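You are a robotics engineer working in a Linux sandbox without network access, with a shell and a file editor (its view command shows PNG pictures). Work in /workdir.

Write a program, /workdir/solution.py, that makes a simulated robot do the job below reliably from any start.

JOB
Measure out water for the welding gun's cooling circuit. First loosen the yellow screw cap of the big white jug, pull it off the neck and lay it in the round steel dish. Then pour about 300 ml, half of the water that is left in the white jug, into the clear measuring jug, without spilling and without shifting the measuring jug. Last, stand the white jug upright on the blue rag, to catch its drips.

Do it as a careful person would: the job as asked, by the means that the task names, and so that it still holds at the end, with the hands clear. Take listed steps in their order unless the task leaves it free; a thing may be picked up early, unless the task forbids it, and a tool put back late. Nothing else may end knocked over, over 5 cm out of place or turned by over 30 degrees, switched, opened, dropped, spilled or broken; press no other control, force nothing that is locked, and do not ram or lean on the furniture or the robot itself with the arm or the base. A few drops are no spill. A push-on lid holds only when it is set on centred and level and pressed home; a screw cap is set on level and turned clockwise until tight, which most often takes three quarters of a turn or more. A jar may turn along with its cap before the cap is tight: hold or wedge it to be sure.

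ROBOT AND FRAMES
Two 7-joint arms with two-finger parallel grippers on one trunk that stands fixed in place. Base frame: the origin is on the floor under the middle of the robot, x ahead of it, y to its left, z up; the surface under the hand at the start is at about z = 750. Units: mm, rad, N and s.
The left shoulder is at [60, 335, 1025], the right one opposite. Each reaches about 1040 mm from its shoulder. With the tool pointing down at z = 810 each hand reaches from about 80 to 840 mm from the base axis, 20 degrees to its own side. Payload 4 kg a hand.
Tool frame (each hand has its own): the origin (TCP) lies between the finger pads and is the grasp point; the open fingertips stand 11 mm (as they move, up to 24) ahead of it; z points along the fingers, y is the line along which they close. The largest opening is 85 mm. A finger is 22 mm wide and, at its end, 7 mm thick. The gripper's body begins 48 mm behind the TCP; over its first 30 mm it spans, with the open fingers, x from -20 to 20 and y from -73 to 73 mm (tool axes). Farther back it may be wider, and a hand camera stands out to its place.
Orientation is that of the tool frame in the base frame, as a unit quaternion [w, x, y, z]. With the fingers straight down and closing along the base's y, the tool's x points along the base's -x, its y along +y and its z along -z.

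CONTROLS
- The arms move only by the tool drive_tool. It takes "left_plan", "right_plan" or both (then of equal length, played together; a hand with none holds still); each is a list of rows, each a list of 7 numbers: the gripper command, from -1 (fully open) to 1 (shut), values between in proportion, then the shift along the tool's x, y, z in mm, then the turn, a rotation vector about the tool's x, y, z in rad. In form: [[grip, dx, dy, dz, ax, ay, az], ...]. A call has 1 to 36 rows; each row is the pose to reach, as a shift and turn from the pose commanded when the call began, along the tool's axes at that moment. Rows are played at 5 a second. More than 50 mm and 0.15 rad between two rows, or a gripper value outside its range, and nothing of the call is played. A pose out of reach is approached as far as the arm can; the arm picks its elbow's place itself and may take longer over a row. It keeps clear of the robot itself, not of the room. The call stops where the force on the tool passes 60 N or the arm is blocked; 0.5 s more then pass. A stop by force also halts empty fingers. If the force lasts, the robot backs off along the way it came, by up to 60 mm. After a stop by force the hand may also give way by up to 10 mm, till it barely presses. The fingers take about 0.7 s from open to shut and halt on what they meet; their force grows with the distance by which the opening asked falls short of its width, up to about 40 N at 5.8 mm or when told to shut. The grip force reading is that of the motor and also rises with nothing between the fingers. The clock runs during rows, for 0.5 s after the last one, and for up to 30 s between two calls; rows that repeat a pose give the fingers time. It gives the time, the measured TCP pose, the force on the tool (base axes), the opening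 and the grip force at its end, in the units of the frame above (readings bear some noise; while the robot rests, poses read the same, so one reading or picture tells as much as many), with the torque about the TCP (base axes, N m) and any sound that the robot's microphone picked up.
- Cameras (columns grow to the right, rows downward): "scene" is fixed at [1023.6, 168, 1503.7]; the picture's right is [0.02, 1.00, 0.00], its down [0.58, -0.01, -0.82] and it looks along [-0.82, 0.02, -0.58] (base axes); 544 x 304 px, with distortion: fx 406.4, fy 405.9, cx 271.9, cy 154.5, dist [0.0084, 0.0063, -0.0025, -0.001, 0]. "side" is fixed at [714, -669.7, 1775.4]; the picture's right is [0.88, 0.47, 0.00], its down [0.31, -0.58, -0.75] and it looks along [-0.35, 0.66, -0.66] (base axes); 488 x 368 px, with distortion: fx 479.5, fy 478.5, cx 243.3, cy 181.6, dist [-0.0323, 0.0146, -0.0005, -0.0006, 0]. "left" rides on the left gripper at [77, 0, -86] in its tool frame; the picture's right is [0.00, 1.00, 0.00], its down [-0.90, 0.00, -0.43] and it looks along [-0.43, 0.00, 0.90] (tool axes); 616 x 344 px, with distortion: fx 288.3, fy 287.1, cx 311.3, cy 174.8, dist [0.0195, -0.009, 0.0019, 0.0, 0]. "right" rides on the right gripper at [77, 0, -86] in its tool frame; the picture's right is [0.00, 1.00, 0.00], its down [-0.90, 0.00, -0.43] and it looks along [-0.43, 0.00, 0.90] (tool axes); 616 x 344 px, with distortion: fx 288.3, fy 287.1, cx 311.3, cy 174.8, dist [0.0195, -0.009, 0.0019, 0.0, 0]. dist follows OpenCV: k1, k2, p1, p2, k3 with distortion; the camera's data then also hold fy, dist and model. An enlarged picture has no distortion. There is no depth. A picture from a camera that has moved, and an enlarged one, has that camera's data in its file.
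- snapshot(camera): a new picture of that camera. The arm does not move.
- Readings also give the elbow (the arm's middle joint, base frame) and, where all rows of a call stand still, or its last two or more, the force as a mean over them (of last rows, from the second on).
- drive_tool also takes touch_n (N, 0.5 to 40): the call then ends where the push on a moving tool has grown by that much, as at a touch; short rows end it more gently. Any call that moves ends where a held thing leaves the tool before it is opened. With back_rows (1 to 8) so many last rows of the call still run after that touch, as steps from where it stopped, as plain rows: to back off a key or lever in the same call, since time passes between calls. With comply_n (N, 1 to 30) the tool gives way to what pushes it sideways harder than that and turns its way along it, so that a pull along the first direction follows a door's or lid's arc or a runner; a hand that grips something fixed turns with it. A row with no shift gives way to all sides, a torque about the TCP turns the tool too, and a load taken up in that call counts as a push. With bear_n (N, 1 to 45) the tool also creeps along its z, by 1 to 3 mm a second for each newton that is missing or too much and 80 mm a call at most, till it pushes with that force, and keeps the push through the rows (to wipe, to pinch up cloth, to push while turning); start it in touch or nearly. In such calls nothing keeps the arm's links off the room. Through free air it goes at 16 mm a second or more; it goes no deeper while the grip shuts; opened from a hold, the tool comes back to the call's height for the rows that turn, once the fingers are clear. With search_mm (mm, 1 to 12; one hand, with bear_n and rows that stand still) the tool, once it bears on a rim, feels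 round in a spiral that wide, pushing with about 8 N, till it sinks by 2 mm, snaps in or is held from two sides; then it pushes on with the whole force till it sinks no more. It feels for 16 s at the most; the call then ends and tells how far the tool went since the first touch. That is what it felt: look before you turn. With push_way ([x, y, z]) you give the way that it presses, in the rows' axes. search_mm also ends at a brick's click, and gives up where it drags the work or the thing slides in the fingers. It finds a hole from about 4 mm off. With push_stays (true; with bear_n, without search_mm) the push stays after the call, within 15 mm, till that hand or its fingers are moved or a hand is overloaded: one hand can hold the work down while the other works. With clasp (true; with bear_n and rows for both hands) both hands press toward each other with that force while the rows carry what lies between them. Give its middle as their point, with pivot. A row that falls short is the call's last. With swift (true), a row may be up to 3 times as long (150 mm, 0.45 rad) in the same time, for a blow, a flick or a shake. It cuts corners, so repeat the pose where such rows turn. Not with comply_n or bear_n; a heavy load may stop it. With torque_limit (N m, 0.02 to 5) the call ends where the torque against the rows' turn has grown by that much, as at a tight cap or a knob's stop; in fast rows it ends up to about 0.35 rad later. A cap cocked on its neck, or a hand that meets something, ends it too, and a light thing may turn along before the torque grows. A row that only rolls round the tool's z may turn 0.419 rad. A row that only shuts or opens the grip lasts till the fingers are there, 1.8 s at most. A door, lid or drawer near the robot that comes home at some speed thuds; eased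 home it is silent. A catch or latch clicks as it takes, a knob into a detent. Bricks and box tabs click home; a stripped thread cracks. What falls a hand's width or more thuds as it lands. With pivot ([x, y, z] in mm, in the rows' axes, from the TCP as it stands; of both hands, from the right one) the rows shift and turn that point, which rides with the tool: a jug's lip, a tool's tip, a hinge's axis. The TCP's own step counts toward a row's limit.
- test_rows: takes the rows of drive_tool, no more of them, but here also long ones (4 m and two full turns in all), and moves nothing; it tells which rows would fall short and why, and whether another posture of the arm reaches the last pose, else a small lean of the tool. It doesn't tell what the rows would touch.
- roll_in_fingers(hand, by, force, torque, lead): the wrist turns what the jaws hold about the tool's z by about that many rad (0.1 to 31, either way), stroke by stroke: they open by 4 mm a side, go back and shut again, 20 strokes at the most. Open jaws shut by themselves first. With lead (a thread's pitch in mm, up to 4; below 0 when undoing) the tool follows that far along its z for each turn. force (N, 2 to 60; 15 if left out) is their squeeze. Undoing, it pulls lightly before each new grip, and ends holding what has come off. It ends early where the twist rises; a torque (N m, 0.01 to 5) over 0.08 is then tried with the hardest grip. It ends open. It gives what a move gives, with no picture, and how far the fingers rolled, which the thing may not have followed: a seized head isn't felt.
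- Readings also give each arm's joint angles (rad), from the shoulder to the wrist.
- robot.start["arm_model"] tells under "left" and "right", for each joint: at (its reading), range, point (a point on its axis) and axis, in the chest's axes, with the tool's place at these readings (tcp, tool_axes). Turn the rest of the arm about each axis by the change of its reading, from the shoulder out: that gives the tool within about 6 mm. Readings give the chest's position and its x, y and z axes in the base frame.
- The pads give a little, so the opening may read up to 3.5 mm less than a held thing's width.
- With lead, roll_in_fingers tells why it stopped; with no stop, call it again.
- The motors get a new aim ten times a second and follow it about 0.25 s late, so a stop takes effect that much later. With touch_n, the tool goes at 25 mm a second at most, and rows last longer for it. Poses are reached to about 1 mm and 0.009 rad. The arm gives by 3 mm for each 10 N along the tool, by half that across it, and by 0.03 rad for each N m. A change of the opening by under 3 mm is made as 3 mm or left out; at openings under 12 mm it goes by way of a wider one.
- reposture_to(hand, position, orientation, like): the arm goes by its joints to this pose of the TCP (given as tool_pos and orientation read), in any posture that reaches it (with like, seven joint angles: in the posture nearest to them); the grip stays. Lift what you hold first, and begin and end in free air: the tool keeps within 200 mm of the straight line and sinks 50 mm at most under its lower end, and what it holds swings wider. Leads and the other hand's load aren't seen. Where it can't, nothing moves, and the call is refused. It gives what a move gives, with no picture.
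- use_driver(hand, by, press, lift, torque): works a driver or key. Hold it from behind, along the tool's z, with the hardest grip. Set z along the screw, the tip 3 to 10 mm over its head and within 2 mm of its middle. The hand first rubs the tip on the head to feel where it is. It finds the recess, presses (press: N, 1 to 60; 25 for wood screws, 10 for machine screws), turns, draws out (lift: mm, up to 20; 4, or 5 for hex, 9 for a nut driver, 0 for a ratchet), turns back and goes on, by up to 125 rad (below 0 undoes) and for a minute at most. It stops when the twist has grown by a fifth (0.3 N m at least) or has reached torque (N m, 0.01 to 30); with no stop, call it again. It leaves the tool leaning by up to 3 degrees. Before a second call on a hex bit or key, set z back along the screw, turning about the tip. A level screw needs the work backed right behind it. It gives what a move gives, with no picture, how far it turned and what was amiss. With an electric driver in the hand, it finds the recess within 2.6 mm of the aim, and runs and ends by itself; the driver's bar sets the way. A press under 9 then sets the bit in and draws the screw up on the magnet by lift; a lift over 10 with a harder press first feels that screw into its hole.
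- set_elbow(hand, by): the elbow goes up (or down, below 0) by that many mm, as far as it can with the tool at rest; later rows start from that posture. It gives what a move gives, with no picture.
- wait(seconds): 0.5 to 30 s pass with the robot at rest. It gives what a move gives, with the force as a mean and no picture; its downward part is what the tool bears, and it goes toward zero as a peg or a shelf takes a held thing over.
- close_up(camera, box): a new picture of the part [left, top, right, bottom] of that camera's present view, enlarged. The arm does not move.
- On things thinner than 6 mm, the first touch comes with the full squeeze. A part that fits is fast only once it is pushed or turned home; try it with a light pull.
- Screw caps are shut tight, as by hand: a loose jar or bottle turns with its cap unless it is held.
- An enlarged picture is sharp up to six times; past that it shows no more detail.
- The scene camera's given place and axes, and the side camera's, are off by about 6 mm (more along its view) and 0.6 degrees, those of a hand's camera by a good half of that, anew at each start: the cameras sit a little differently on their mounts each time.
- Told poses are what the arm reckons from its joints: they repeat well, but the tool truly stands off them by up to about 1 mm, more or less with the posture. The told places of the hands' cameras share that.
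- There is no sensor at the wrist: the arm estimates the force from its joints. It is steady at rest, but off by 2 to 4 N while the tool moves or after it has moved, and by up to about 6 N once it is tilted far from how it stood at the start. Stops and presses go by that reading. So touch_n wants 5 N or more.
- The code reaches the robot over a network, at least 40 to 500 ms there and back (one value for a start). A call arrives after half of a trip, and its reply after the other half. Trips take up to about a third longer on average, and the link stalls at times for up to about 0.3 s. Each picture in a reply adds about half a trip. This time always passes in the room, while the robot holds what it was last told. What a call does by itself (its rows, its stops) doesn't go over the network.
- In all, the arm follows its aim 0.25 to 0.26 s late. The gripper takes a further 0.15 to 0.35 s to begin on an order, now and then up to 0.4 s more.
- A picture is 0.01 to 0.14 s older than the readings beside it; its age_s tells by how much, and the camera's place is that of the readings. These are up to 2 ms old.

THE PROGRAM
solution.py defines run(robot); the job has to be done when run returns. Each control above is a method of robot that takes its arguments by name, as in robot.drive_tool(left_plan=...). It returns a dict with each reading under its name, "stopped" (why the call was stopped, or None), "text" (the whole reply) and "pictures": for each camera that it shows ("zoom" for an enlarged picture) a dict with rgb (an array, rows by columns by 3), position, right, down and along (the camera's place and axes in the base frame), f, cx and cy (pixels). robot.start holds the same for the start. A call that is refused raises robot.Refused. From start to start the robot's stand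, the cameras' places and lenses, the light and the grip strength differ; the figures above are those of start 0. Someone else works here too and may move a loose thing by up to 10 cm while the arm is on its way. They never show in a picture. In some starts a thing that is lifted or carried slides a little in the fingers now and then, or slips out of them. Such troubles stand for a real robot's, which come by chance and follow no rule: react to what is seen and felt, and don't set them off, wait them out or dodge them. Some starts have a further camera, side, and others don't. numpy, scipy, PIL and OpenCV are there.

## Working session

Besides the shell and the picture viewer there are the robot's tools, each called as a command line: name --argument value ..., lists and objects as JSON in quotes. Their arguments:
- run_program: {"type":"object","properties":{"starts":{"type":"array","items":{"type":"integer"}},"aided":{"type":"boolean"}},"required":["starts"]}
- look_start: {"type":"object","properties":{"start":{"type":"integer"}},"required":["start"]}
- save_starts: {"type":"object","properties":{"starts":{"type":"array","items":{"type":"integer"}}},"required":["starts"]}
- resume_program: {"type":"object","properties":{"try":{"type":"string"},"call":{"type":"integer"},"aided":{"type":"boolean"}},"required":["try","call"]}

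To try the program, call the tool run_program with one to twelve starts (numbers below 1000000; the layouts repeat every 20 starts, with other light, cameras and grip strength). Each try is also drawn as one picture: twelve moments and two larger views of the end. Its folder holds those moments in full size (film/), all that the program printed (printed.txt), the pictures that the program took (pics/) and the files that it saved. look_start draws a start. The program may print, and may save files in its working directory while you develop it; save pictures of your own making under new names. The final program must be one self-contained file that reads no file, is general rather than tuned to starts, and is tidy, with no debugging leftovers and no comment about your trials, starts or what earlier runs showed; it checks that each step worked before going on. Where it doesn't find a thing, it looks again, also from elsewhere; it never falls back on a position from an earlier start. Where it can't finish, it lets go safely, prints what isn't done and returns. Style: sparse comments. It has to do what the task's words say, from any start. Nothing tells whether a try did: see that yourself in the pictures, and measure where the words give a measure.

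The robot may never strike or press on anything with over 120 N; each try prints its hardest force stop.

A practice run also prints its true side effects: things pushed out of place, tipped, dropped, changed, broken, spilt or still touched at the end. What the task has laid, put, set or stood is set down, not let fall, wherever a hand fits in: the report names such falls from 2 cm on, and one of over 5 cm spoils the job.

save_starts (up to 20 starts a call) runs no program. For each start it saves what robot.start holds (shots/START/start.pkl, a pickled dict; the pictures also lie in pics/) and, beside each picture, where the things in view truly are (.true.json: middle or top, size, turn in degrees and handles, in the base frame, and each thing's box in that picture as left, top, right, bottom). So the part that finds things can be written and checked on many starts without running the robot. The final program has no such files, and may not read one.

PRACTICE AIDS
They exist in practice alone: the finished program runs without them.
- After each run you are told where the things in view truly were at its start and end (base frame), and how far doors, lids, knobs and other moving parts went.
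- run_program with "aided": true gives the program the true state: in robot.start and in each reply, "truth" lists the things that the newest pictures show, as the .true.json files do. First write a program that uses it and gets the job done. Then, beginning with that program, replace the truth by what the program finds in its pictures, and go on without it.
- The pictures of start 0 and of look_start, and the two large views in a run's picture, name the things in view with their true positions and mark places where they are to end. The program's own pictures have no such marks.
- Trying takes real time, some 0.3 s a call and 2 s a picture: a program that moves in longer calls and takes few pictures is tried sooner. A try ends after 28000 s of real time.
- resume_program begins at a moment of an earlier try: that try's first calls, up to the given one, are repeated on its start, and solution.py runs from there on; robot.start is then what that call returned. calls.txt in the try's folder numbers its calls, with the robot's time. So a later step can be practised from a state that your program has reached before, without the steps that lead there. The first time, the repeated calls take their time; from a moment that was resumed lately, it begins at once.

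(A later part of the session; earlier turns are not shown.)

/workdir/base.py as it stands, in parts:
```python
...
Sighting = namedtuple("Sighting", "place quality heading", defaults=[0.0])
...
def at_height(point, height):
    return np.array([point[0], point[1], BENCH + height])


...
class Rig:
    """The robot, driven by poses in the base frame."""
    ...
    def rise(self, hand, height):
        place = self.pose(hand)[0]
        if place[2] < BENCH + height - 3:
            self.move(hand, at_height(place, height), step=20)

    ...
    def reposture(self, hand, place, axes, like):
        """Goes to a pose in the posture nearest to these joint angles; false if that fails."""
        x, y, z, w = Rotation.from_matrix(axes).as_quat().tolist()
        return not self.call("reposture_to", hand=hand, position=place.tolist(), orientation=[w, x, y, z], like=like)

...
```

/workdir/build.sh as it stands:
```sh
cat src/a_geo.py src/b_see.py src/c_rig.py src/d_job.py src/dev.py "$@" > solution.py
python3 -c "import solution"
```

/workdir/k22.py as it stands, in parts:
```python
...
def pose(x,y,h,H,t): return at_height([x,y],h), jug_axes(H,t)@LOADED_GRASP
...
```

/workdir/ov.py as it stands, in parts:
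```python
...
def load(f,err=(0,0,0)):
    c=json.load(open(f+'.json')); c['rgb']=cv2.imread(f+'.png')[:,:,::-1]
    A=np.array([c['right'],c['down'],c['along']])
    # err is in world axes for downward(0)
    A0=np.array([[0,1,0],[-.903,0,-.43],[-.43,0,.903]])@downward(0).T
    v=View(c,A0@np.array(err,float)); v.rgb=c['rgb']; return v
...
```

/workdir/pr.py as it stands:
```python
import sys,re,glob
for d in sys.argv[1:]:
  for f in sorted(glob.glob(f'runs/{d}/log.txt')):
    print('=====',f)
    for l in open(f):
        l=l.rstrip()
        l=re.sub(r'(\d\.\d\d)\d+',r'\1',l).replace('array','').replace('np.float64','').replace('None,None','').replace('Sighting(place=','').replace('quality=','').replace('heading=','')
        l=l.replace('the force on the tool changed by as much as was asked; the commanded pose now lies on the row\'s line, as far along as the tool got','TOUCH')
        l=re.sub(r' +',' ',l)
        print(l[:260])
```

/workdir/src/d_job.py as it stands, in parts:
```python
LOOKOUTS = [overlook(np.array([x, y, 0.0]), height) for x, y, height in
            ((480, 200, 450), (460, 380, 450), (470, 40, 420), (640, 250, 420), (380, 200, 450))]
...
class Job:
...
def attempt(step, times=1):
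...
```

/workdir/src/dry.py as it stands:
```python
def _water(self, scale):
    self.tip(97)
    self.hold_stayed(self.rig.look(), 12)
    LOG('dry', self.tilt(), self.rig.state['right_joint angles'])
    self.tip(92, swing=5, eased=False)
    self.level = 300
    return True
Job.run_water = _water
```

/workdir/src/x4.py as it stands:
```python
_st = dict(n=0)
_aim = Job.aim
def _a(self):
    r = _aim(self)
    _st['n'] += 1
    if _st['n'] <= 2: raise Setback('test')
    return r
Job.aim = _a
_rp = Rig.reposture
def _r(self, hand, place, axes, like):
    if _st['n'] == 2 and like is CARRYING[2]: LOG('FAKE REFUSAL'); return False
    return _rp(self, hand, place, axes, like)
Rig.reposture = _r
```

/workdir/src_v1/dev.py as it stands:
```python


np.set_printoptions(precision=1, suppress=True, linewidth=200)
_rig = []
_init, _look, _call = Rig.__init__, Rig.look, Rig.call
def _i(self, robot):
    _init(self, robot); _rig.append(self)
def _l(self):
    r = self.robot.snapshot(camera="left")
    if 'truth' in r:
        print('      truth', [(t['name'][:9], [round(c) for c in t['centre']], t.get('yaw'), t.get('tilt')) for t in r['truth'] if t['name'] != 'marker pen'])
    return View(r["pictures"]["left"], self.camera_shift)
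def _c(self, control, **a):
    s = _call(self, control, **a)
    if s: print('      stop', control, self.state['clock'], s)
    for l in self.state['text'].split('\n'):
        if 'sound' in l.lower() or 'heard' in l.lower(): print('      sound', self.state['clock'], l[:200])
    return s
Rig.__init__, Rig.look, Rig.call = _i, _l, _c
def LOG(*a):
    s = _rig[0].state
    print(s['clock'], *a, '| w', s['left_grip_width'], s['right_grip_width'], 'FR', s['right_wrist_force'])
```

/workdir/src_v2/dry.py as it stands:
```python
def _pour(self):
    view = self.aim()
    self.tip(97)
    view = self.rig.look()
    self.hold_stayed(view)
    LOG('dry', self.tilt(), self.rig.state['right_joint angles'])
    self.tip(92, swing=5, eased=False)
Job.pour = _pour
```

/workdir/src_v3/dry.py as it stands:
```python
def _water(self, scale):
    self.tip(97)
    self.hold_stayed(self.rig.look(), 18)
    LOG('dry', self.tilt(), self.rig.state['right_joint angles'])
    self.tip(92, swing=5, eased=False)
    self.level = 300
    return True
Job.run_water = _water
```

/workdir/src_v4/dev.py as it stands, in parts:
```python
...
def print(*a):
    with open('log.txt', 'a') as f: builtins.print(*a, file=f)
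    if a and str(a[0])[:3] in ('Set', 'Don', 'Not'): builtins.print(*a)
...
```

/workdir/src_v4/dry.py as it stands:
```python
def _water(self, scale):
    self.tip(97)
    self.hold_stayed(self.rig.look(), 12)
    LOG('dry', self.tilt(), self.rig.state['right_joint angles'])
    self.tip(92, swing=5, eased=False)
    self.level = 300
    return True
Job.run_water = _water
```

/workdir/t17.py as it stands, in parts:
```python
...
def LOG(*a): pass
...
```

```bash
cd /workdir && python3 pr.py 037_start2028 | sed 's/| w.*//' | awk '/cap down/{f=1} f' | cut -c1-210; python3 pr.py '037_start2[01]' | sed 's/| w.*//' | grep -E "=====|arrived|before|after|over cup|dry|FAKE|stop|SETB|upright"| cut -c1-200
```

```text
109.9 cap down [370.7 576.7 785.4] 
 T 111.3 lid[370, 577, 775]-94.0,0
115.6 spot dish ([370.6, 577.2, 750. ]), 0.85, 0.0) 
119.2 spot measuring jug ([378.3, 378.3, 750. ]), 0.79, 0.0) 
 T 126.4 deion[400, 96, 908]-29.0,1 (mouth [ 399. 98. 1029.] in hand [ 0. 1. 253.] err [-1. 0. 0.] [-2. -0. -1.] rot [1. 1. 2.])
126.4 lifted 
 T 130.1 deion[402, 92, 1075]-31.0,13 (mouth [ 382. 79. 1194.] in hand [ 6. 27. 219.] err [ 6. 24. -34.] [-12. 5. 4.] rot [-10. 6. 7.])
130.1 lifted 
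 T 136.8 deion[400, 263, 1062]-16.0,65 (mouth [ 292. 283. 1113.] in hand [ 3. -16. 222.] err [ 2. -19. -30.] [ 7. 1. -2.] rot [10. 3. 0.])
136.8 arrived [0.47, 0.40, -0.44, 1.71, -1.52, 0.45, -0.04] [205.9, -260.8, 1413.0] 
138.6 before [0.17, 0.53, -0.93, 1.70, -1.26, 0.22, -0.16] [267.2, -301.1, 1389.9] 
 T 140.8 deion[536, 189, 1044]-7.0,71 (mouth [ 432. 235. 1084.] in hand [ -3. 7. 229.] err [ -3. 5. -24.] [-4. -3. 6.] rot [-1. -2. 8.])
140.8 after [0.16, 0.53, -0.94, 1.71, -1.22, -0.24, -0.19] 
140.8 spot measuring jug ([383. , 380.3, 750. ]), 0.49, 0.0) 
 T 146.2 deion[546, 324, 1006]7.0,76 (mouth [ 433. 356. 1035.] in hand [ -3. 8. 229.] err [ -3. 5. -24.] [-4. -4. 7.] rot [-1. -2. 9.])
146.2 over cup [0.47, 0.78, -0.82, 1.41, -1.19, -0.27, -0.00] 
 T 148.9 deion[550, 322, 1015]26.0,82 (mouth [ 434. 351. 1032.] in hand [ -5. 12. 230.] err [ -5. 10. -23.] [-7. -4. 7.] rot [-4. -3. 10.])
150.9 spot measuring jug ([379. , 381.3, 750. ]), 0.61, 0.0) 
 T 153.6 deion[549, 322, 1015]26.0,81 (mouth [ 433. 351. 1033.] in hand [ -6. 12. 230.] err [ -6. 10. -23.] [-6. -5. 8.] rot [-3. -4. 10.])
153.6 gauge [ -0.7 10.3 -24. ] 0.80 bar [-70.8 -4.6 186.3] 
153.6 gauge [ 0.3 0.7 -1. ] 0.84 bar [-71.3 -4.6 187.4] 
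Setback: the white jug has slid too far in the fingers
153.6 SETBACK pour 
 T 157.6 deion[533, 191, 1041]1.0,68 (mouth [ 426. 223. 1087.] in hand [ -9. 20. 231.] err [-8. 7. 3.] [-7. -5. 6.] rot [-8. -6. 12.])
157.6 arrived [0.16, 0.53, -0.95, 1.72, -1.17, -0.26, -0.23] [270.2, -302.8, 1388.0] 
158.5 before [0.17, 0.53, -0.93, 1.71, -1.20, -0.24, -0.21] [267.0, -302.0, 1390.0] 
 T 160.6 deion[391, 263, 1060]11.0,59 (mouth [ 289. 243. 1123.] in hand [ -9. 20. 231.] err [-8. 7. 3.] [-7. -5. 6.] rot [-8. -5. 12.])
160.6 after [0.17, 0.52, -0.93, 1.70, -1.20, 0.22, -0.20] 
 T 165.0 deion[400, 94, 1106]-19.0,4 (mouth [ 400. 102. 1227.] in hand [ 2. 10. 225.] err [ 2. -4. -3.] [ 4. 2. 11.] rot [ 3. 2. 17.])
165.0 upright 
 T 168.8 deion[400, 93, 951]-19.0,5 (mouth [ 401. 104. 1072.] in hand [ 2. 9. 225.] err [ 2. -5. -3.] [ 5. 2. 11.] rot [ 3. 2. 17.])
 stop drive_tool 172.7 stopped in row 17 (right hand): TOUCH
 T 172.7 deion[400, 93, 887]-20.0,4 (mouth [ 401. 102. 1008.] in hand [ 2. 10. 225.] err [ 1. -3. -3.] [ 4. 2. 11.] rot [ 3. 2. 17.])
172.7 down [399.2 99.2 755.5] 
 T 173.7 deion[401, 93, 888]-20.0,5 (mouth [ 402. 104. 1009.] in hand [ 2. 8. 226.] err [ 1. -6. -2.] [ 5. 1. 11.] rot [ 3. 1. 17.])
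 T 176.7 deion[395, 88, 887]-23.0,3
 stop drive_tool 177.8 stopped in row 3 (right hand): TOUCH
 T 177.8 deion[394, 88, 884]-24.0,0
 T 181.5 deion[395, 84, 884]-27.0,0
194.4 spot open jug ([396.9, 82.5, 750. ]), (0.91), (154.5)) 
203.9 bar 
 T 206.3 deion[398, 83, 884]-25.0,0 (mouth [ 398. 83. 1005.] in hand [ -2. 2. 255.] err [-2. 2. -0.] [-0. 0. 1.] rot [-0. 0. 1.])
206.3 spot measuring jug ([377.7, 378. , 750. ]), 0.80, 0.0) 
 T 213.4 deion[398, 81, 906]-24.0,2 (mouth [ 396. 85. 1027.] in hand [ 1. 1. 253.] err [-0. -0. 1.] [-2. -0. -1.] rot [1. 1. 2.])
213.4 lifted 
 T 217.0 deion[398, 78, 1106]-22.0,4 (mouth [ 395. 86. 1227.] in hand [ 3. -1. 251.] err [ 2. -2. -1.] [0. 1. 1.] rot [3. 3. 3.])
217.0 lifted 
 T 222.8 deion[381, 258, 1072]-7.0,66 (mouth [ 271. 269. 1121.] in hand [ 4. -3. 246.] err [ 2. -5. -6.] [3. 2. 2.] rot [6. 3. 4.])
222.8 arrived [0.46, 0.40, -0.46, 1.71, -1.52, 0.45, -0.03] [209.0, -261.8, 1412.8] 
224.5 before [0.17, 0.53, -0.92, 1.70, -1.27, 0.23, -0.14] [268.1, -301.1, 1390.0] 
 T 226.7 deion[520, 192, 1051]-11.0,74 (mouth [ 416. 244. 1084.] in hand [ -0. 4. 247.] err [-1. 2. -5.] [-1. -1. 4.] rot [2. 1. 6.])
226.7 after [0.16, 0.53, -0.94, 1.71, -1.20, -0.24, -0.20] 
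226.7 spot measuring jug ([381., 378., 750.]), 0.44, 0.0) 
 T 232.1 deion[530, 324, 1013]3.0,80 (mouth [ 418. 364. 1034.] in hand [ 1. 1. 247.] err [ 0. -0. -5.] [ 0. -0. 4.] rot [3. 1. 6.])
232.1 over cup [0.47, 0.78, -0.82, 1.41, -1.23, -0.26, 0.04] 
 T 234.1 deion[529, 326, 1020]18.0,85 (mouth [ 415. 365. 1031.] in hand [ -0. 3. 248.] err [-1. 1. -4.] [-0. -1. 4.] rot [3. 0. 7.])
 T 236.1 deion[528, 326, 1020]19.0,86 (mouth [ 414. 366. 1029.] in hand [ 1. 2. 248.] err [ 0. 1. -4.] [ 0. -0. 4.] rot [3. 1. 6.])
236.1 spot measuring jug ([381.7, 380.3, 750. ]), 0.59, 0.0) 
238.7 gauge [ 4.7 2. -8.3] 0.80 bar [-74.2 -3.1 169.7] 
238.7 gauge [0. 0. 0.] 0.80 bar [-74.2 -3.1 169.7] 
 T 241.1 deion[520, 331, 1008]63.0,90 (mouth [ 409. 379. 1008.] in hand [ 2. -5. 247.] err [-4. -9. 4.] [4. 0. 1.] rot [6. 1. 4.])
241.1 cup from the side [383. 379.3 750. ] 0.50 
241.1 mouth [-2.3 -0.3 0. ] 0.92 [-2.3 -0.3 0. ] 0.92 
241.1 floor [383.2 378.2 750. ] rim [[383. 379.3 894. ]] 0.34 
Setback: test
241.1 SETBACK pour 
 T 245.4 deion[521, 191, 1053]-12.0,75 (mouth [ 418. 247. 1084.] in hand [ -0. 2. 248.] err [-6. -1. 3.] [ 1. -0. 3.] rot [3. 1. 6.])
245.4 arrived [0.16, 0.54, -0.96, 1.71, -1.18, -0.26, -0.21] [271.1, -303.9, 1387.9] 
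246.3 before [0.15, 0.54, -0.96, 1.71, -1.18, -0.26, -0.21] [271.1, -303.9, 1387.9] 
 T 248.4 deion[379, 258, 1071]-2.0,64 (mouth [ 270. 262. 1124.] in hand [ 0. 3. 248.] err [-6. -0. 4.] [ 0. -0. 3.] rot [3. 1. 6.])
248.4 after [0.18, 0.52, -0.92, 1.70, -1.23, 0.23, -0.18] 
 T 253.2 deion[401, 74, 1093]-20.0,6 (mouth [ 393. 66. 1213.] in hand [ 1. 21. 230.] err [ -3. 16. -15.] [-5. 2. 9.] rot [-3. 3. 12.])
253.2 upright 
 T 256.0 deion[402, 75, 939]-20.0,6 (mouth [ 393. 69. 1059.] in hand [ 3. 19. 229.] err [ -2. 15. -15.] [-4. 3. 9.] rot [-2. 4. 12.])
 stop drive_tool 259.4 stopped in row 14 (right hand): TOUCH
 T 259.4 deion[401, 75, 888]-20.0,5 (mouth [ 394. 69. 1009.] in hand [ 2. 18. 230.] err [ -2. 14. -15.] [-4. 3. 8.] rot [-1. 3. 12.])
259.4 down [396.2 84. 768.6] 
 T 260.4 deion[401, 75, 889]-20.0,6 (mouth [ 393. 67. 1009.] in hand [ 1. 20. 230.] err [ -3. 16. -14.] [-5. 2. 9.] rot [-3. 3. 12.])
 T 263.4 deion[395, 66, 885]-23.0,1
 T 265.2 deion[394, 64, 884]-24.0,0
281.9 spot open jug ([395.2, 63. , 750. ]), (0.91), (159.0)) 
291.9 bar 
294.2 spot measuring jug ([377.3, 378. , 750. ]), 0.79, 0.0) 
 T 301.3 deion[397, 60, 906]-20.0,3 (mouth [ 393. 65. 1027.] in hand [ 2. 1. 252.] err [ 1. -1. -0.] [-2. 1. -1.] rot [1. 2. 1.])
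301.3 lifted 
 T 304.9 deion[398, 55, 1102]-18.0,7 (mouth [ 394. 69. 1222.] in hand [ 4. -4. 247.] err [ 3. -6. -5.] [3. 2. 0.] rot [6. 4. 3.])
304.9 lifted 
 T 310.8 deion[386, 258, 1068]-8.0,65 (mouth [ 277. 268. 1119.] in hand [ 3. -3. 238.] err [ 2. -5. -14.] [3. 1. 2.] rot [6. 3. 4.])
310.8 arrived [0.45, 0.40, -0.46, 1.72, -1.53, 0.46, -0.03] [208.9, -264.0, 1413.0] 
312.6 before [0.16, 0.53, -0.94, 1.70, -1.24, 0.22, -0.17] [268.0, -303.0, 1389.9] 
 T 314.7 deion[527, 189, 1051]-19.0,76 (mouth [ 427. 250. 1080.] in hand [ 3. -5. 239.] err [ 2. -7. -13.] [3. 1. 2.] rot [6. 3. 4.])
314.7 after [0.15, 0.54, -0.95, 1.71, -1.18, -0.25, -0.23] 
314.7 spot measuring jug ([381.3, 379.7, 750. ]), 0.47, 0.0) 
 T 319.5 deion[536, 323, 1013]-7.0,81 (mouth [ 426. 370. 1032.] in hand [ 3. -4. 239.] err [ 2. -6. -13.] [4. 1. 2.] rot [6. 2. 4.])
319.5 over cup [0.46, 0.79, -0.84, 1.41, -1.19, -0.28, 0.00] 
 T 322.2 deion[533, 322, 1019]34.0,84 (mouth [ 418. 357. 1032.] in hand [ -2. 11. 243.] err [ -3. 10. -10.] [-3. -2. 7.] rot [ 0. -0. 10.])
 T 324.2 deion[531, 323, 1018]39.0,82 (mouth [ 413. 345. 1036.] in hand [ -6. 23. 243.] err [ -6. 22. -10.] [-9. -3. 11.] rot [-6. -2. 13.])
324.2 spot measuring jug ([382.7, 380.3, 750. ]), 0.60, 0.0) 
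326.6 gauge [ -3. 23. -13.] 0.74 bar [-73. -5. 176.] 
326.6 gauge [ 0.7 1. -3.3] 0.82 bar [-73.9 -5. 179.5] 
Setback: the white jug has slid too far in the fingers
326.6 SETBACK pour 
 T 330.8 deion[522, 188, 1050]6.0,71 (mouth [ 414. 225. 1089.] in hand [ -7. 23. 243.] err [-4. -2. 6.] [-0. 0. 3.] rot [-6. -2. 13.])
330.8 arrived [0.17, 0.53, -0.93, 1.71, -1.18, -0.24, -0.23] [266.8, -302.1, 1390.1] 
331.7 before [0.16, 0.53, -0.93, 1.71, -1.18, -0.24, -0.23] [267.0, -303.1, 1389.9] 
 T 333.8 deion[382, 256, 1070]13.0,61 (mouth [ 277. 241. 1128.] in hand [ -7. 23. 243.] err [-5. -3. 6.] [0. 0. 3.] rot [-6. -2. 13.])
333.8 after [0.16, 0.53, -0.94, 1.70, -1.22, 0.22, -0.19] 
 T 338.0 deion[402, 60, 1107]-18.0,2 (mouth [ 400. 64. 1228.] in hand [ -6. 21. 237.] err [-4. -4. -1.] [2. 1. 3.] rot [-4. -1. 13.])
338.0 upright 
 T 341.5 deion[399, 62, 952]-18.0,2 (mouth [ 398. 66. 1073.] in hand [ -5. 21. 236.] err [-3. -4. -2.] [2. 1. 3.] rot [-5. -1. 13.])
 stop drive_tool 345.6 stopped in row 18 (right hand): TOUCH
 T 345.6 deion[400, 62, 885]-17.0,2 (mouth [ 399. 66. 1006.] in hand [ -4. 22. 236.] err [-3. -3. -1.] [1. 2. 3.] rot [-5. -1. 13.])
345.6 down [391.9 63.3 752.4] 
 T 346.6 deion[400, 61, 885]-17.0,1 (mouth [ 398. 62. 1006.] in hand [ -5. 25. 236.] err [-3. -0. -1.] [-0. 2. 4.] rot [-6. -1. 14.])
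 T 349.6 deion[393, 57, 884]-24.0,0
367.3 spot open jug ([393.9, 54.3, 750. ]), (0.92), (156.0)) 
376.6 bar 
379.4 spot measuring jug ([377.7, 377.7, 750. ]), 0.80, 0.0) 
Setback: the left hand fell short: None
383.0 SETBACK pour 
Setback: the left hand fell short: None
396.6 SETBACK pour 
Not done: pouring the water, standing the white jug on the rag
===== runs/037_start20/log.txt
45.8 heading after turn 150.0 
 stop roll_in_fingers 95.6 it has come off its thread and is still held
 stop drive_tool 112.7 stopped in row 14 (left hand): TOUCH
140.2 arrived [0.49, 0.39, -0.41, 1.71, -1.53, 0.48, -0.03] [204.1, -258.9, 1414.0] 
142.1 before [0.19, 0.51, -0.89, 1.70, -1.29, 0.25, -0.13] [260.0, -298.0, 1394.0] 
144.3 after [0.16, 0.54, -0.95, 1.71, -1.18, -0.25, -0.22] 
150.3 over cup [0.67, 0.83, -0.77, 1.27, -1.27, -0.64, -0.08] 
160.5 SETBACK pour 
165.2 arrived [0.20, 0.51, -0.88, 1.71, -1.17, -0.22, -0.26] [258.9, -297.0, 1393.8] 
166.3 before [0.18, 0.52, -0.93, 1.71, -1.20, -0.25, -0.21] [266.1, -301.1, 1391.1] 
168.4 after [0.17, 0.52, -0.94, 1.70, -1.21, 0.21, -0.19] 
172.5 upright 
 stop drive_tool 179.5 stopped in row 17 (right hand): TOUCH
231.8 arrived [0.48, 0.4, -0.44, 1.71, -1.53, 0.46, -0.02] [206.0, -261.1, 1413.0] 
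233.7 before [0.18, 0.52, -0.90, 1.71, -1.31, 0.23, -0.11] [263.0, -299.9, 1392.3] 
235.9 after [0.15, 0.54, -0.95, 1.71, -1.16, -0.24, -0.24] 
241.7 over cup [0.66, 0.84, -0.78, 1.28, -1.26, -0.64, -0.08] 
252.2 SETBACK pour 
256.6 arrived [0.20, 0.51, -0.88, 1.71, -1.21, -0.21, -0.21] [258.9, -296.9, 1394.1] 
257.6 before [0.18, 0.52, -0.91, 1.70, -1.25, -0.22, -0.17] [263.0, -300.1, 1392.1] 
257.6 FAKE REFUSAL 
258.6 before [0.18, 0.52, -0.91, 1.70, -1.25, -0.22, -0.17] [263.0, -300.1, 1392.1] 
258.6 FAKE REFUSAL 
262.4 after by rows [0.14, 0.55, -0.99, 1.71, -1.22, 0.18, -0.16] 
267.3 upright 
 stop drive_tool 274.5 stopped in row 16 (right hand): TOUCH
326.8 arrived [0.48, 0.39, -0.43, 1.71, -1.52, 0.46, -0.04] [205.0, -261.2, 1413.9] 
328.6 before [0.18, 0.52, -0.90, 1.70, -1.28, 0.24, -0.14] [264.0, -299.0, 1392.1] 
330.9 after [0.16, 0.53, -0.94, 1.71, -1.21, -0.23, -0.20] 
336.6 over cup [0.67, 0.83, -0.78, 1.27, -1.27, -0.65, -0.08] 
349.4 dry 96.93 [0.87, 0.88, -0.63, 1.28, -1.07, -0.89, -0.11] 
353.5 arrived [0.20, 0.50, -0.86, 1.71, -1.18, -0.19, -0.25] [257.1, -295.8, 1395.0] 
354.6 before [0.17, 0.53, -0.92, 1.70, -1.22, -0.23, -0.19] [266.8, -301.1, 1390.1] 
356.7 after [0.18, 0.51, -0.91, 1.70, -1.23, 0.23, -0.19] 
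361.8 upright 
 stop drive_tool 384.9 stopped in row 16 (right hand): TOUCH
===== runs/037_start21/log.txt
52.2 heading after turn 150.0 
 stop roll_in_fingers 90.0 it has come off its thread and is still held
 stop drive_tool 108.9 stopped in row 14 (left hand): TOUCH
138.0 arrived [0.48, 0.39, -0.42, 1.71, -1.53, 0.47, -0.04] [205.0, -259.8, 1414.0] 
140.0 before [0.18, 0.51, -0.90, 1.70, -1.29, 0.24, -0.13] [262.2, -300.3, 1393.1] 
142.5 after [0.15, 0.54, -0.95, 1.71, -1.18, -0.25, -0.22] 
148.7 over cup [0.49, 0.80, -0.79, 1.35, -1.27, -0.34, 0.04] 
159.5 SETBACK pour 
164.6 arrived [0.15, 0.53, -0.94, 1.72, -1.13, -0.24, -0.26] [270.1, -304.0, 1388.1] 
165.8 before [0.15, 0.53, -0.94, 1.72, -1.13, -0.24, -0.26] [270.1, -304.0, 1388.1] 
168.1 after [0.16, 0.53, -0.94, 1.70, -1.19, 0.21, -0.21] 
172.5 upright 
 stop drive_tool 180.8 stopped in row 18 (right hand): TOUCH
236.8 arrived [0.49, 0.39, -0.41, 1.71, -1.53, 0.48, -0.04] [204.1, -258.0, 1414.1] 
238.9 before [0.19, 0.52, -0.90, 1.70, -1.29, 0.25, -0.13] [263.0, -298.9, 1392.0] 
241.3 after [0.16, 0.53, -0.94, 1.71, -1.19, -0.24, -0.22] 
246.5 over cup [0.50, 0.79, -0.78, 1.36, -1.24, -0.33, -0.01] 
254.2 SETBACK pour 
259.2 arrived [0.18, 0.52, -0.91, 1.71, -1.19, -0.23, -0.22] [262.9, -300.0, 1392.0] 
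260.3 before [0.18, 0.51, -0.90, 1.71, -1.21, -0.22, -0.21] [262.0, -299.1, 1393.0] 
262.8 after [0.16, 0.53, -0.96, 1.70, -1.20, 0.20, -0.19] 
267.0 upright 
 stop drive_tool 274.4 stopped in row 17 (right hand): TOUCH
330.2 arrived [0.49, 0.39, -0.41, 1.71, -1.53, 0.48, -0.04] [204.0, -259.1, 1413.8] 
332.2 before [0.18, 0.52, -0.91, 1.70, -1.29, 0.24, -0.13] [263.9, -300.9, 1392.0] 
334.7 after [0.16, 0.54, -0.95, 1.71, -1.17, -0.25, -0.23] 
340.7 over cup [0.48, 0.80, -0.80, 1.36, -1.21, -0.35, -0.01] 
351.3 SETBACK pour 
356.4 arrived [0.18, 0.52, -0.92, 1.71, -1.20, -0.23, -0.21] [265.7, -300.0, 1390.9] 
357.6 before [0.18, 0.52, -0.91, 1.71, -1.20, -0.23, -0.21] [265.0, -300.1, 1391.0] 
357.6 FAKE REFUSAL 
358.7 before [0.18, 0.52, -0.91, 1.71, -1.20, -0.23, -0.21] [265.0, -300.1, 1391.0] 
358.7 FAKE REFUSAL 
362.5 after by rows [0.13, 0.56, -1.01, 1.71, -1.19, 0.16, -0.19] 
366.6 upright 
 stop drive_tool 374.2 stopped in row 18 (right hand): TOUCH
429.3 arrived [0.48, 0.40, -0.44, 1.72, -1.54, 0.46, -0.02] [206.0, -259.9, 1413.1] 
431.4 before [0.18, 0.52, -0.92, 1.70, -1.3, 0.24, -0.11] [265.9, -300.0, 1390.0] 
434.5 after [0.16, 0.53, -0.93, 1.71, -1.19, -0.23, -0.22] 
439.9 over cup [0.50, 0.80, -0.78, 1.36, -1.24, -0.35, 0.0] 
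455.4 dry 96.74 [0.65, 0.86, -0.77, 1.48, -0.77, -0.79, -0.25] 
460.6 arrived [0.18, 0.52, -0.90, 1.71, -1.14, -0.21, -0.27] [263.0, -300.1, 1392.1] 
461.7 before [0.18, 0.52, -0.90, 1.71, -1.14, -0.21, -0.27] [262.8, -300.0, 1393.0] 
464.2 after [0.15, 0.54, -0.97, 1.70, -1.18, 0.19, -0.22] 
469.2 upright 
 stop drive_tool 494.1 stopped in row 15 (right hand): TOUCH
```

```bash
cd /workdir && tail -12 runs/037_start2028/calls.txt | cut -c1-300; ls runs/037_start2028; for d in runs/02[3-9]*; do echo $d $(grep -o 'in hand \[[^]]*\] err' $d/log.txt 2>/dev/null | tr -d '[]' | awk 'BEGIN{m=999}{if($5<m)m=$5}END{print m}') $(grep -c Setback $d/log.txt); done; grep -H Setback runs/03[01]*/printed.txt
```

```text
157 379.4 s snapshot
158 383.0 s drive_tool
159 383.9 s drive_tool
160 385.1 s drive_tool
161 386.5 s drive_tool
162 389.5 s drive_tool
163 390.7 s drive_tool
164 393.2 s drive_tool
165 395.4 s reposture_to
166 396.6 s drive_tool
167 397.5 s drive_tool
168 398.3 s reposture_to
calls.txt
film
film.png
log.txt
looks.pkl
pics
printed.txt
solution.py
runs/023_start7 999 0
runs/024_start7 254. 0
runs/025_start7 245. 0
runs/026_start12 243. 0
runs/026_start17 250. 0
runs/026_start9 250. 0
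runs/027_start0 246. 1
runs/027_start1 255. 5
runs/027_start2 231. 2
runs/028_start1 250. 1
runs/029_start20 252. 0
runs/029_start21 232. 1
runs/029_start22 252. 0
runs/031_start2028/printed.txt:Setback: the white jug has slid too far in the fingers
runs/031_start2028/printed.txt:Setback: the right arm could not change its posture
runs/031_start2028/printed.txt:Setback: the right arm could not change its posture
runs/031_start2028/printed.txt:Setback: the right arm could not change its posture
runs/031_start2028/printed.txt:Setback: the right arm could not change its posture
runs/031_start2028/printed.txt:Setback: the right arm could not change its posture
runs/031_start2028/printed.txt:Setback: the right arm could not change its posture
runs/031_start2028/printed.txt:Setback: the right arm could not change its posture
runs/031_start2028/printed.txt:Setback: the right arm could not change its posture
runs/031_start2028/printed.txt:Setback: the right arm could not change its posture
```

View /workdir/runs/037_start2028/film.png

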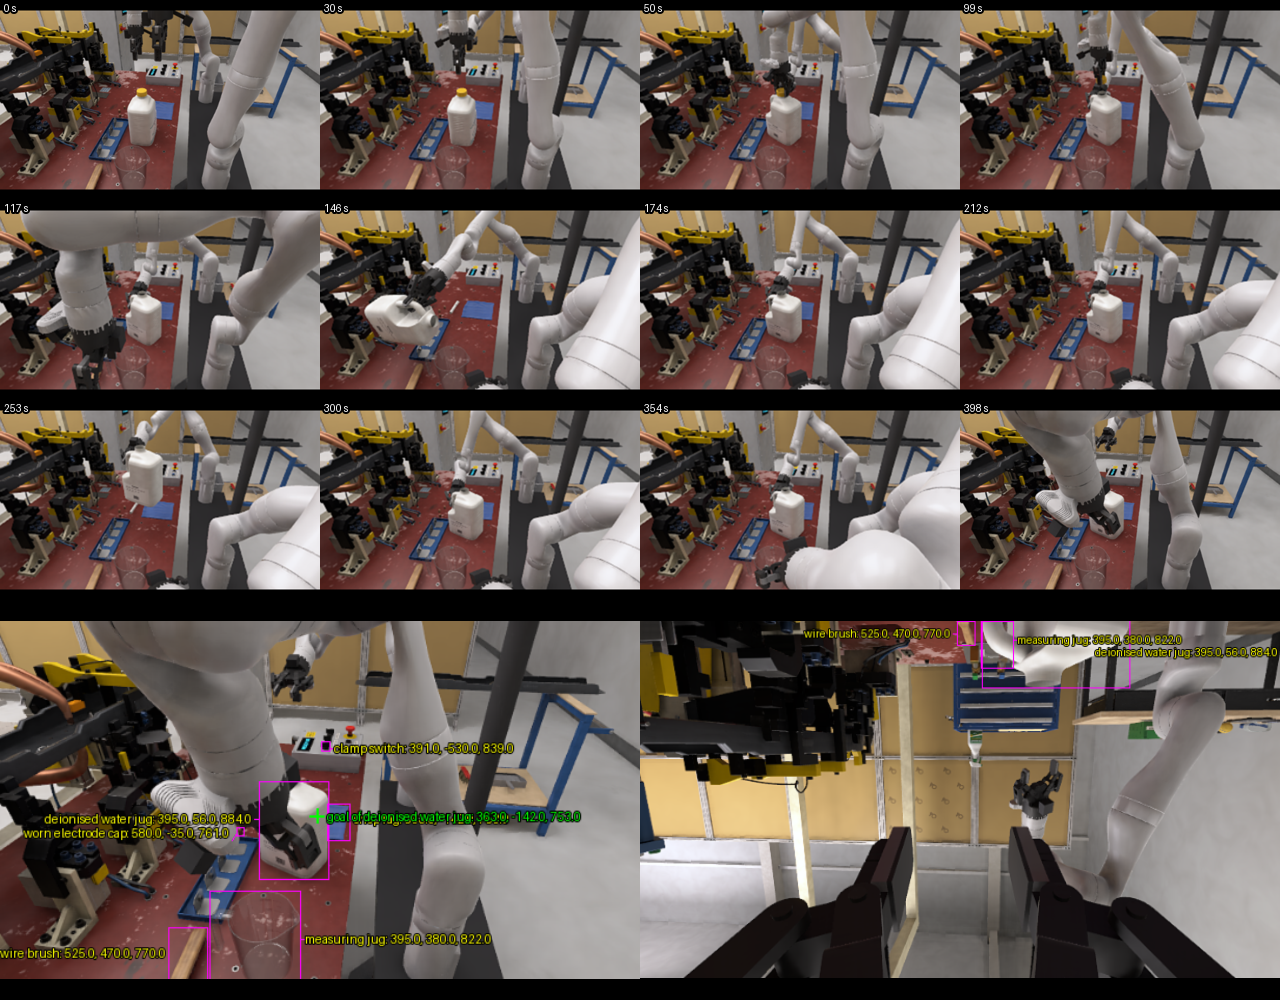

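```bash
cd /workdir && cat > src/x5.py <<'E'
_mv = Rig.move
def _m(self, hand, place, axes=None, **pace):
    try:
        _mv(self, hand, place, axes, **pace)
    finally:
        if hand == 'left': LOG('LEFT', place, self.pose('left')[0], self.state['left_joint angles'], self.state['left_elbow'])
Rig.move = _m
E
sh build.sh src/dry.py src/x4.py src/x5.py; python3 -c "
import pickle,numpy as np
S=pickle.load(open('shots/0/start.pkl','rb')); print(S['arm_model']['left']['range'])"
```

```text
[[-3.05433, 3.05433], [-2.19911, 2.19911], [-3.05433, 3.05433], [0.03491, 2.53073], [-3.05433, 3.05433], [-2.04204, 2.04204], [-3.05433, 3.05433]]
```

run_program --starts '[2028]' --aided true

```text
start 2028: the program ran to its end; ended at 381 s after 163 calls; force stops 0; side effects: none; picture: runs/038_start2028/film.png
truly, at the start (base frame, mm): deionised water jug middle [400.0, 100.0, 884.0], turned -90.0 degrees; measuring jug middle [395.0, 380.0, 822.0], turned 0.0 degrees; shop rag middle [363.0, -142.0, 753.0], its own corners [[266.0, -48.0, 753.0], [267.0, -233.0, 753.0], [453.0, -233.0, 755.0], [453.0, -48.0, 753.0]], 100% lying open; lid middle [400.0, 100.0, 1010.0], turned -90.0 degrees; marker pen middle [518.0, -140.0, 759.0], turned -95.0 degrees; worn electrode cap middle [580.0, -35.0, 761.0], turned -90.0 degrees; worn electrode cap middle [580.0, -125.0, 761.0], turned -90.0 degrees; reinforcing bracket middle [560.0, 42.0, 775.0], turned -83.0 degrees; worn electrode cap middle [600.0, -80.0, 761.0], turned -90.0 degrees; reinforcing bracket middle [556.0, 114.0, 775.0], turned -88.0 degrees; blue bracket tray middle [560.0, 150.0, 759.0], turned -90.0 degrees; yellow toggle lever middle [876.0, 16.0, 993.0], turned to -0.1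 degrees (shut 0.0, open 60.0)
truly, at the end (base frame, mm): deionised water jug middle [372.0, -157.0, 888.0], turned 7.0 degrees; measuring jug middle [395.0, 380.0, 822.0], turned 0.0 degrees; shop rag middle [359.0, -141.0, 753.0], its own corners [[263.0, -45.0, 753.0], [262.0, -231.0, 753.0], [448.0, -233.0, 755.0], [449.0, -47.0, 753.0]], 100% lying open; marker pen middle [518.0, -140.0, 759.0], turned -95.0 degrees; worn electrode cap middle [580.0, -125.0, 761.0], turned -90.0 degrees; worn electrode cap middle [600.0, -80.0, 761.0], turned -90.0 degrees; worn electrode cap middle [580.0, -35.0, 761.0], turned -90.0 degrees; clamp switch middle [391.0, -530.0, 839.0], turned to 0.0 degrees (shut 0.0, open 60.0); blue reset button middle [305.0, -530.0, 834.0], slid to -0.0 (shut 0.0, open 4.0); reinforcing bracket middle [560.0, 42.0, 775.0], turned -83.0 degrees; weld switch middle [391.0, -605.0, 839.0], turned to 0.0 degrees (shut 0.0, open 60.0); zero count button middle [305.0, -605.0, 834.0], slid to -0.0 (shut 0.0, open 4.0); reinforcing bracket middle [556.0, 114.0, 775.0], turned -88.0 degrees; program dial middle [391.0, -680.0, 839.0], turned to 0.0 degrees (shut 0.0, open 90.0)
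truly, parts that move: yellow toggle lever turns from 0 (shut) to 60 (open) degrees: -0.1 at the start, -0.1 to -0.1 on the way, -0.1 at the end; clamp switch turns from 0 (shut) to 60 (open) degrees: 0 at the start, 0 to 0 on the way, 0 at the end; blue reset button slides from 0 (shut) to 4 (open) mm: -0 at the start, -0 to -0 on the way, -0 at the end; blue air valve turns from 0 (shut) to 90 (open) degrees: 0 at the start, 0 to 0 on the way, 0 at the end; weld switch turns from 0 (shut) to 60 (open) degrees: 0 at the start, 0 to 0 on the way, 0 at the end; zero count button slides from 0 (shut) to 4 (open) mm: -0 at the start, -0 to -0 on the way, -0 at the end; program dial turns from 0 (shut) to 90 (open) degrees: 0 at the start, 0 to 0 on the way, 0 at the end
Setback: test
Setback: test
Done, with about 300 ml in the measuring jug.
```

```bash
cd /workdir && python3 pr.py 038_start2028 | sed 's/| w.*//' | awk '/cap down/{f=1} f' | grep -E "LEFT|SETB" | cut -c1-210
```

```text
115.1 LEFT [371.4 577.1 900. ] [371.1 577.3 900.3] [-1.42, 0.7, -1.18, 1.86, 0.73, 1.09, -0.04] [90.0, 595.0, 1349.8] 
116.7 LEFT [ 371.1 577.3 1000. ] [371. 577.2 999.8] [-1.50, 0.59, -1.32, 1.68, 0.59, 1.33, 0.07] [64.0, 558.8, 1378.2] 
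117.5 LEFT [ 376.1 587.2 1000. ] [376.8 586.8 999.5] [-1.48, 0.60, -1.30, 1.65, 0.60, 1.35, 0.08] [69.0, 565.9, 1373.0] 
119.3 LEFT [ 376.8 586.8 1080. ] [ 377.1 587.5 1080.8] [-1.49, 0.54, -1.36, 1.45, 0.53, 1.56, 0.16] [65.1, 542.1, 1388.8] 
121.5 LEFT [ 379.3 373.3 1080. ] [ 379.3 373.2 1080.2] [-1.33, 0.27, -1.48, 1.69, 0.27, 1.43, -0.18] [74.1, 437.1, 1432.1] 
126.9 LEFT [266.2 548.4 998. ] [266.1 548.5 998.1] [-1.93, 0.57, -0.82, 1.81, -0.28, 1.38, -0.93] [-27.1, 537.0, 1380.9] 
143.2 LEFT [271.8 552.5 998. ] [272.3 552.4 998.1] [-1.91, 0.58, -0.82, 1.79, -0.28, 1.38, -0.94] [-24.2, 543.9, 1377.1] 
151.6 LEFT [ 299.9 442.4 1117.8] [ 299.5 442.6 1118.1] [-2.01, -0.32, -0.85, 1.80, -0.49, 1.63, -1.29] [114.0, 200.9, 1422.1] 
154.0 LEFT [272.2 552.5 998. ] [272.8 551.8 996.6] [-1.92, 0.61, -0.87, 1.78, -0.25, 1.38, -0.96] [-30.8, 551.8, 1369.9] 
156.8 SETBACK pour 
157.9 LEFT [272.2 552.5 998. ] [271.8 552.7 997.9] [-1.93, 0.60, -0.86, 1.78, -0.25, 1.38, -0.98] [-29.7, 548.0, 1373.2] 
178.8 LEFT [ 271.7 552.7 1090. ] [ 271.9 552.3 1090.6] [-1.97, 0.47, -0.91, 1.62, -0.34, 1.63, -1.05] [-21.0, 500.1, 1401.1] 
192.6 LEFT [ 271.8 552.2 1170. ] [ 272.2 552.4 1170.7] [-1.97, 0.41, -0.93, 1.42, -0.40, 1.84, -1.16] [-12.0, 477.8, 1411.9] 
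197.6 LEFT [ 398.4 101.2 1170. ] [ 397.9 101.1 1170.9] [-0.10, 0.44, -1.21, 1.16, 0.42, 1.79, -0.97] [232.1, 358.1, 1407.9] 
210.0 LEFT [ 381.7 379.7 1080. ] [ 380.9 379.7 1079.6] [-1.34, 0.38, -1.60, 1.68, 0.38, 1.47, -0.30] [84.0, 482.9, 1416.0] 
215.4 LEFT [266.1 550.7 998. ] [266. 551.1 999.2] [-2.01, 0.64, -0.99, 1.79, -0.19, 1.36, -1.04] [-54.0, 550.0, 1364.9] 
232.9 LEFT [273.1 552.7 998. ] [273.1 552.3 998. ] [-1.98, 0.65, -0.98, 1.78, -0.19, 1.36, -1.05] [-50.0, 558.1, 1361.1] 
241.2 LEFT [ 301.1 442.6 1117.8] [ 301.4 441.9 1117.3] [-2.21, -0.41, -0.90, 1.80, -0.57, 1.71, -1.16] [159.0, 186.9, 1408.2] 
243.6 LEFT [274.1 555.5 998. ] [274.4 556.2 997.9] [-2.0, 0.69, -1.03, 1.76, -0.16, 1.36, -1.09] [-58.9, 568.0, 1351.2] 
246.7 SETBACK pour 
247.6 LEFT [274.1 555.5 998. ] [274.3 555.8 997.9] [-2.00, 0.69, -1.03, 1.77, -0.16, 1.36, -1.09] [-57.9, 566.9, 1351.9] 
269.8 LEFT [ 274.2 555.7 1090. ] [ 273.8 556. 1090.4] [-2.04, 0.56, -1.10, 1.60, -0.25, 1.59, -1.16] [-49.0, 522.1, 1382.9] 
282.3 LEFT [ 274. 555.8 1170. ] [ 273.9 555.9 1170. ] [-2.05, 0.50, -1.14, 1.41, -0.32, 1.79, -1.26] [-39.0, 500.8, 1397.0] 
287.3 LEFT [ 396.8 90.7 1170. ] [ 396.7 90.7 1170.1] [-0.06, 0.45, -1.21, 1.14, 0.43, 1.80, -1.00] [240.0, 350.9, 1405.0] 
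299.5 LEFT [ 382. 381.7 1080. ] [ 383.2 381.3 1079.8] [-1.32, 0.41, -1.61, 1.68, 0.40, 1.48, -0.32] [88.1, 491.0, 1413.0] 
305.2 LEFT [266.5 549.8 998. ] [267. 551. 997.8] [-2.02, 0.65, -1.01, 1.80, -0.19, 1.35, -1.05] [-59.2, 554.1, 1361.2] 
322.3 LEFT [274. 553.7 998. ] [273.8 552.9 998. ] [-1.99, 0.66, -1.01, 1.78, -0.18, 1.35, -1.07] [-53.0, 560.0, 1359.1] 
330.2 LEFT [ 301.6 443.5 1117.8] [ 302. 443.6 1118.1] [-2.17, -0.38, -0.90, 1.79, -0.55, 1.68, -1.19] [145.8, 192.0, 1413.0] 
332.7 LEFT [272.1 553.8 998. ] [272.9 553.6 998.1] [-2.00, 0.69, -1.04, 1.77, -0.15, 1.36, -1.1] [-59.8, 566.9, 1351.1] 
351.3 LEFT [ 272.3 553.7 1050. ] [ 272.2 554.2 1050.5] [-2.04, 0.61, -1.1, 1.69, -0.20, 1.48, -1.14] [-57.0, 539.0, 1371.0] 
354.7 LEFT [ 361.7 96.5 1029.2] [ 360.9 95.2 1030.1] [-2.01, -0.15, -2.14, 1.91, -0.64, 1.15, -1.44] [76.9, 258.9, 1439.1] 
359.9 LEFT [ 361.5 96.1 1050. ] [ 361.6 96.2 1050.7] [-1.98, -0.12, -2.12, 1.86, -0.60, 1.19, -1.49] [70.0, 269.0, 1440.9] 
360.8 LEFT [ 366.7 99.9 1029.2] [ 366.3 99.6 1029. ] [-2.01, -0.17, -2.11, 1.91, -0.66, 1.17, -1.4] [80.9, 251.0, 1437.7] 
363.7 LEFT [ 366.3 99.6 1210. ] [ 366.9 98.9 1210.1] [-1.97, -0.07, -2.13, 1.39, -0.51, 1.62, -1.77] [60.1, 291.9, 1444.0] 
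367.5 LEFT [ 325. -121.7 1210. ] [ 323.8 -121.5 1209.7] [-1.77, -0.38, -2.44, 0.94, -0.32, 1.62, -0.79] [75.8, 168.1, 1413.0] 
381.0 LEFT [ 362.3 -141.1 1170. ] [ 362.7 -140.8 1169.9] [-1.82, -0.46, -2.42, 0.97, -0.38, 1.52, -0.73] [91.7, 141.1, 1400.2] 
```

```bash
cd /workdir && cat > src/x6.py <<'E'
def run(robot):
    job = Job(robot); rig = job.rig
    LOG('start', rig.pose('left')[0], rig.state['left_joint angles'], rig.state['left_elbow'])
    job.seen['measuring jug'] = Sighting(at_height([377.7, 377.7], 0), 1)
    rig.grips['right'] = 1
    attempt(job.watch)
    LOG(rig.state['text'][:600])
    LOG('now', rig.pose('left')[0], rig.state['left_joint angles'], rig.state['left_elbow'])
    rig.rise('left', 450)
    LOG(rig.reposture("left", *LOOKOUTS[0], [0.3, 0.4, 0, 0.9, 0, 1.9, -0.3]), rig.state['left_joint angles'])
E
sh build.sh src/x5.py src/x6.py
```

```text
(no output)
```

resume_program --try "037_start2028" --call 156 --aided true

```text
start 2028: the program crashed; ended at 384 s after 2 calls; force stops 0; side effects: water jug is still touched; picture: runs/039_start2028/film.png
truly, at the start (base frame, mm): deionised water jug middle [400.0, 100.0, 884.0], turned -90.0 degrees; measuring jug middle [395.0, 380.0, 822.0], turned 0.0 degrees; shop rag middle [363.0, -142.0, 753.0], its own corners [[266.0, -48.0, 753.0], [267.0, -233.0, 753.0], [453.0, -233.0, 755.0], [453.0, -48.0, 753.0]], 100% lying open; lid middle [400.0, 100.0, 1010.0], turned -90.0 degrees; marker pen middle [518.0, -140.0, 759.0], turned -95.0 degrees; worn electrode cap middle [580.0, -35.0, 761.0], turned -90.0 degrees; worn electrode cap middle [580.0, -125.0, 761.0], turned -90.0 degrees; reinforcing bracket middle [560.0, 42.0, 775.0], turned -83.0 degrees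; worn electrode cap middle [600.0, -80.0, 761.0], turned -90.0 degrees; reinforcing bracket middle [556.0, 114.0, 775.0], turned -88.0 degrees; blue bracket tray middle [560.0, 150.0, 759.0], turned -90.0 degrees; yellow toggle lever middle [876.0, 16.0, 993.0], turned to -0.1 degrees (shut 0.0, open 60.0)
truly, at the end (base frame, mm): deionised water jug middle [394.0, 56.0, 884.0], turned -23.0 degrees; measuring jug middle [395.0, 380.0, 822.0], turned 0.0 degrees; shop rag middle [363.0, -142.0, 753.0], its own corners [[266.0, -48.0, 753.0], [267.0, -233.0, 753.0], [453.0, -233.0, 755.0], [453.0, -48.0, 753.0]], 100% lying open; reinforcing bracket middle [560.0, 42.0, 775.0], turned -83.0 degrees; reinforcing bracket middle [556.0, 114.0, 775.0], turned -88.0 degrees; worn electrode cap middle [580.0, -35.0, 761.0], turned -90.0 degrees; blue bracket tray middle [560.0, 150.0, 759.0], turned -90.0 degrees; worn electrode cap middle [600.0, -80.0, 761.0], turned -90.0 degrees; marker pen middle [518.0, -140.0, 759.0], turned -95.0 degrees; reinforcing bracket middle [560.0, 186.0, 775.0], turned -96.0 degrees; worn electrode cap middle [580.0, -125.0, 761.0], turned -90.0 degrees; reinforcing bracket middle [556.0, 258.0, 775.0], turned -86.0 degrees; lid middle [370.0, 577.0, 775.0], turned -94.0 degrees; parts dish middle [370.0, 580.0, 771.0], turned -90.0 degrees; wire brush middle [525.0, 470.0, 770.0], turned -86.0 degrees; yellow toggle lever middle [876.0, 16.0, 993.0], turned to -0.1 degrees (shut 0.0, open 60.0)
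truly, parts that move: yellow toggle lever turns from 0 (shut) to 60 (open) degrees: -0.1 at the start, -0.1 to -0.1 on the way, -0.1 at the end; clamp switch turns from 0 (shut) to 60 (open) degrees: 0 at the start, 0 to 0 on the way, 0 at the end; blue reset button slides from 0 (shut) to 4 (open) mm: -0 at the start, -0 to -0 on the way, -0 at the end; green cooling water valve turns from 0 (shut) to 90 (open) degrees: 0 at the start, 0 to 0 on the way, 0 at the end; blue air valve turns from 0 (shut) to 90 (open) degrees: 0 at the start, 0 to 0 on the way, 0 at the end
Setback: the left hand fell short: None
Traceback (most recent call last):
  File "solution.py", line 1011, in run
    rig.rise('left', 450)
    ~~~~~~~~^^^^^^^^^^^^^
  File "solution.py", line 385, in rise
    self.move(hand, at_height(place, height), step=20)
    ~~~~~~~~~^^^^^^^^^^^^^^^^^^^^^^^^^^^^^^^^^^^^^^^^^
  File "solution.py", line 999, in _m
    _mv(self, hand, place, axes, **pace)
    ~~~^^^^^^^^^^^^^^^^^^^^^^^^^^^^^^^^^
  File "solution.py", line 380, in move
    raise Setback(f"the {hand} hand fell short: {stop}")
<run_path>.Setback: the left hand fell short: None
```

```bash
cd /workdir && cat runs/039*/log.txt | cut -c1-700
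```

```text
379.4 start [ 381.3  381.  1080.8] [-2.22, -0.173, -1.819, 1.681, -0.168, 1.424, 0.426] [97.1, 260.0, 1438.1] | w 85.1 23.9 31.5
        T 382.5 deion[394, 56, 884]-23.0,0 (mouth [ 394.   56. 1005.] in hand [  0.  -0. 254.] err [ 0. -0. -1.] [0. 0. 1.] rot [0. 0. 1.]) measu[395, 380, 822]0.0,0 shop [363, -142, 753]None,None lid[370, 577, 775]-94.0,0 parts[370, 580, 771]-90.0,0 wire [525, 470, 770]-86.0,0
382.5 LEFT [265.6 548.8 998. ] [ 323.   465.5 1038.7] [-3.061, -0.723, -1.484, 1.728, -0.691, 1.991, 0.616] [341.1, 295.9, 1336.0] | w 85.1 23.9 31.5
Setback: the left hand fell short: None
382.5 SETBACK watch | w 85.1 23.9 31.5
382.5 clock: 382.5
left_tool_pos: [323.0, 465.5, 1038.7]
left_orientation: [0.21, 0.841, 0.486, -0.113]
left_wrist_force: [0.8, 0.2, 0.3]
left_ft_torque: [0.14, -0.04, -0.02]
left_grip_width: 85.1
left_grip_force: 0.1
left_joint angles: [-3.061, -0.723, -1.484, 1.728, -0.691, 1.991, 0.616]
left_elbow: [341.1, 295.9, 1336.0]
left hand out of reach, approached as far as the arm can: row 12 (row 12: joint 1 at its end (1 is at the shoulder); short by 9.0 mm and 0.087 rad)
right_tool_pos: [457.8, 27.6, 910.9]
right_orientation: [-0.429, 0.563, -0.556, -0.436]
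right_wrist_force: [3.1, -2.9, -0.2]
right_f | w 85.1 23.9 31.5
382.5 now [ 323.   465.5 1038.7] [-3.061, -0.723, -1.484, 1.728, -0.691, 1.991, 0.616] [341.1, 295.9, 1336.0] | w 85.1 23.9 31.5
384.5 LEFT [ 323.   465.5 1200. ] [ 323.   463.8 1138.3] [-3.061, -0.414, -1.721, 1.477, -0.555, 2.053, 0.229] [232.9, 302.9, 1407.0] | w 85.1 23.9 32.2
```

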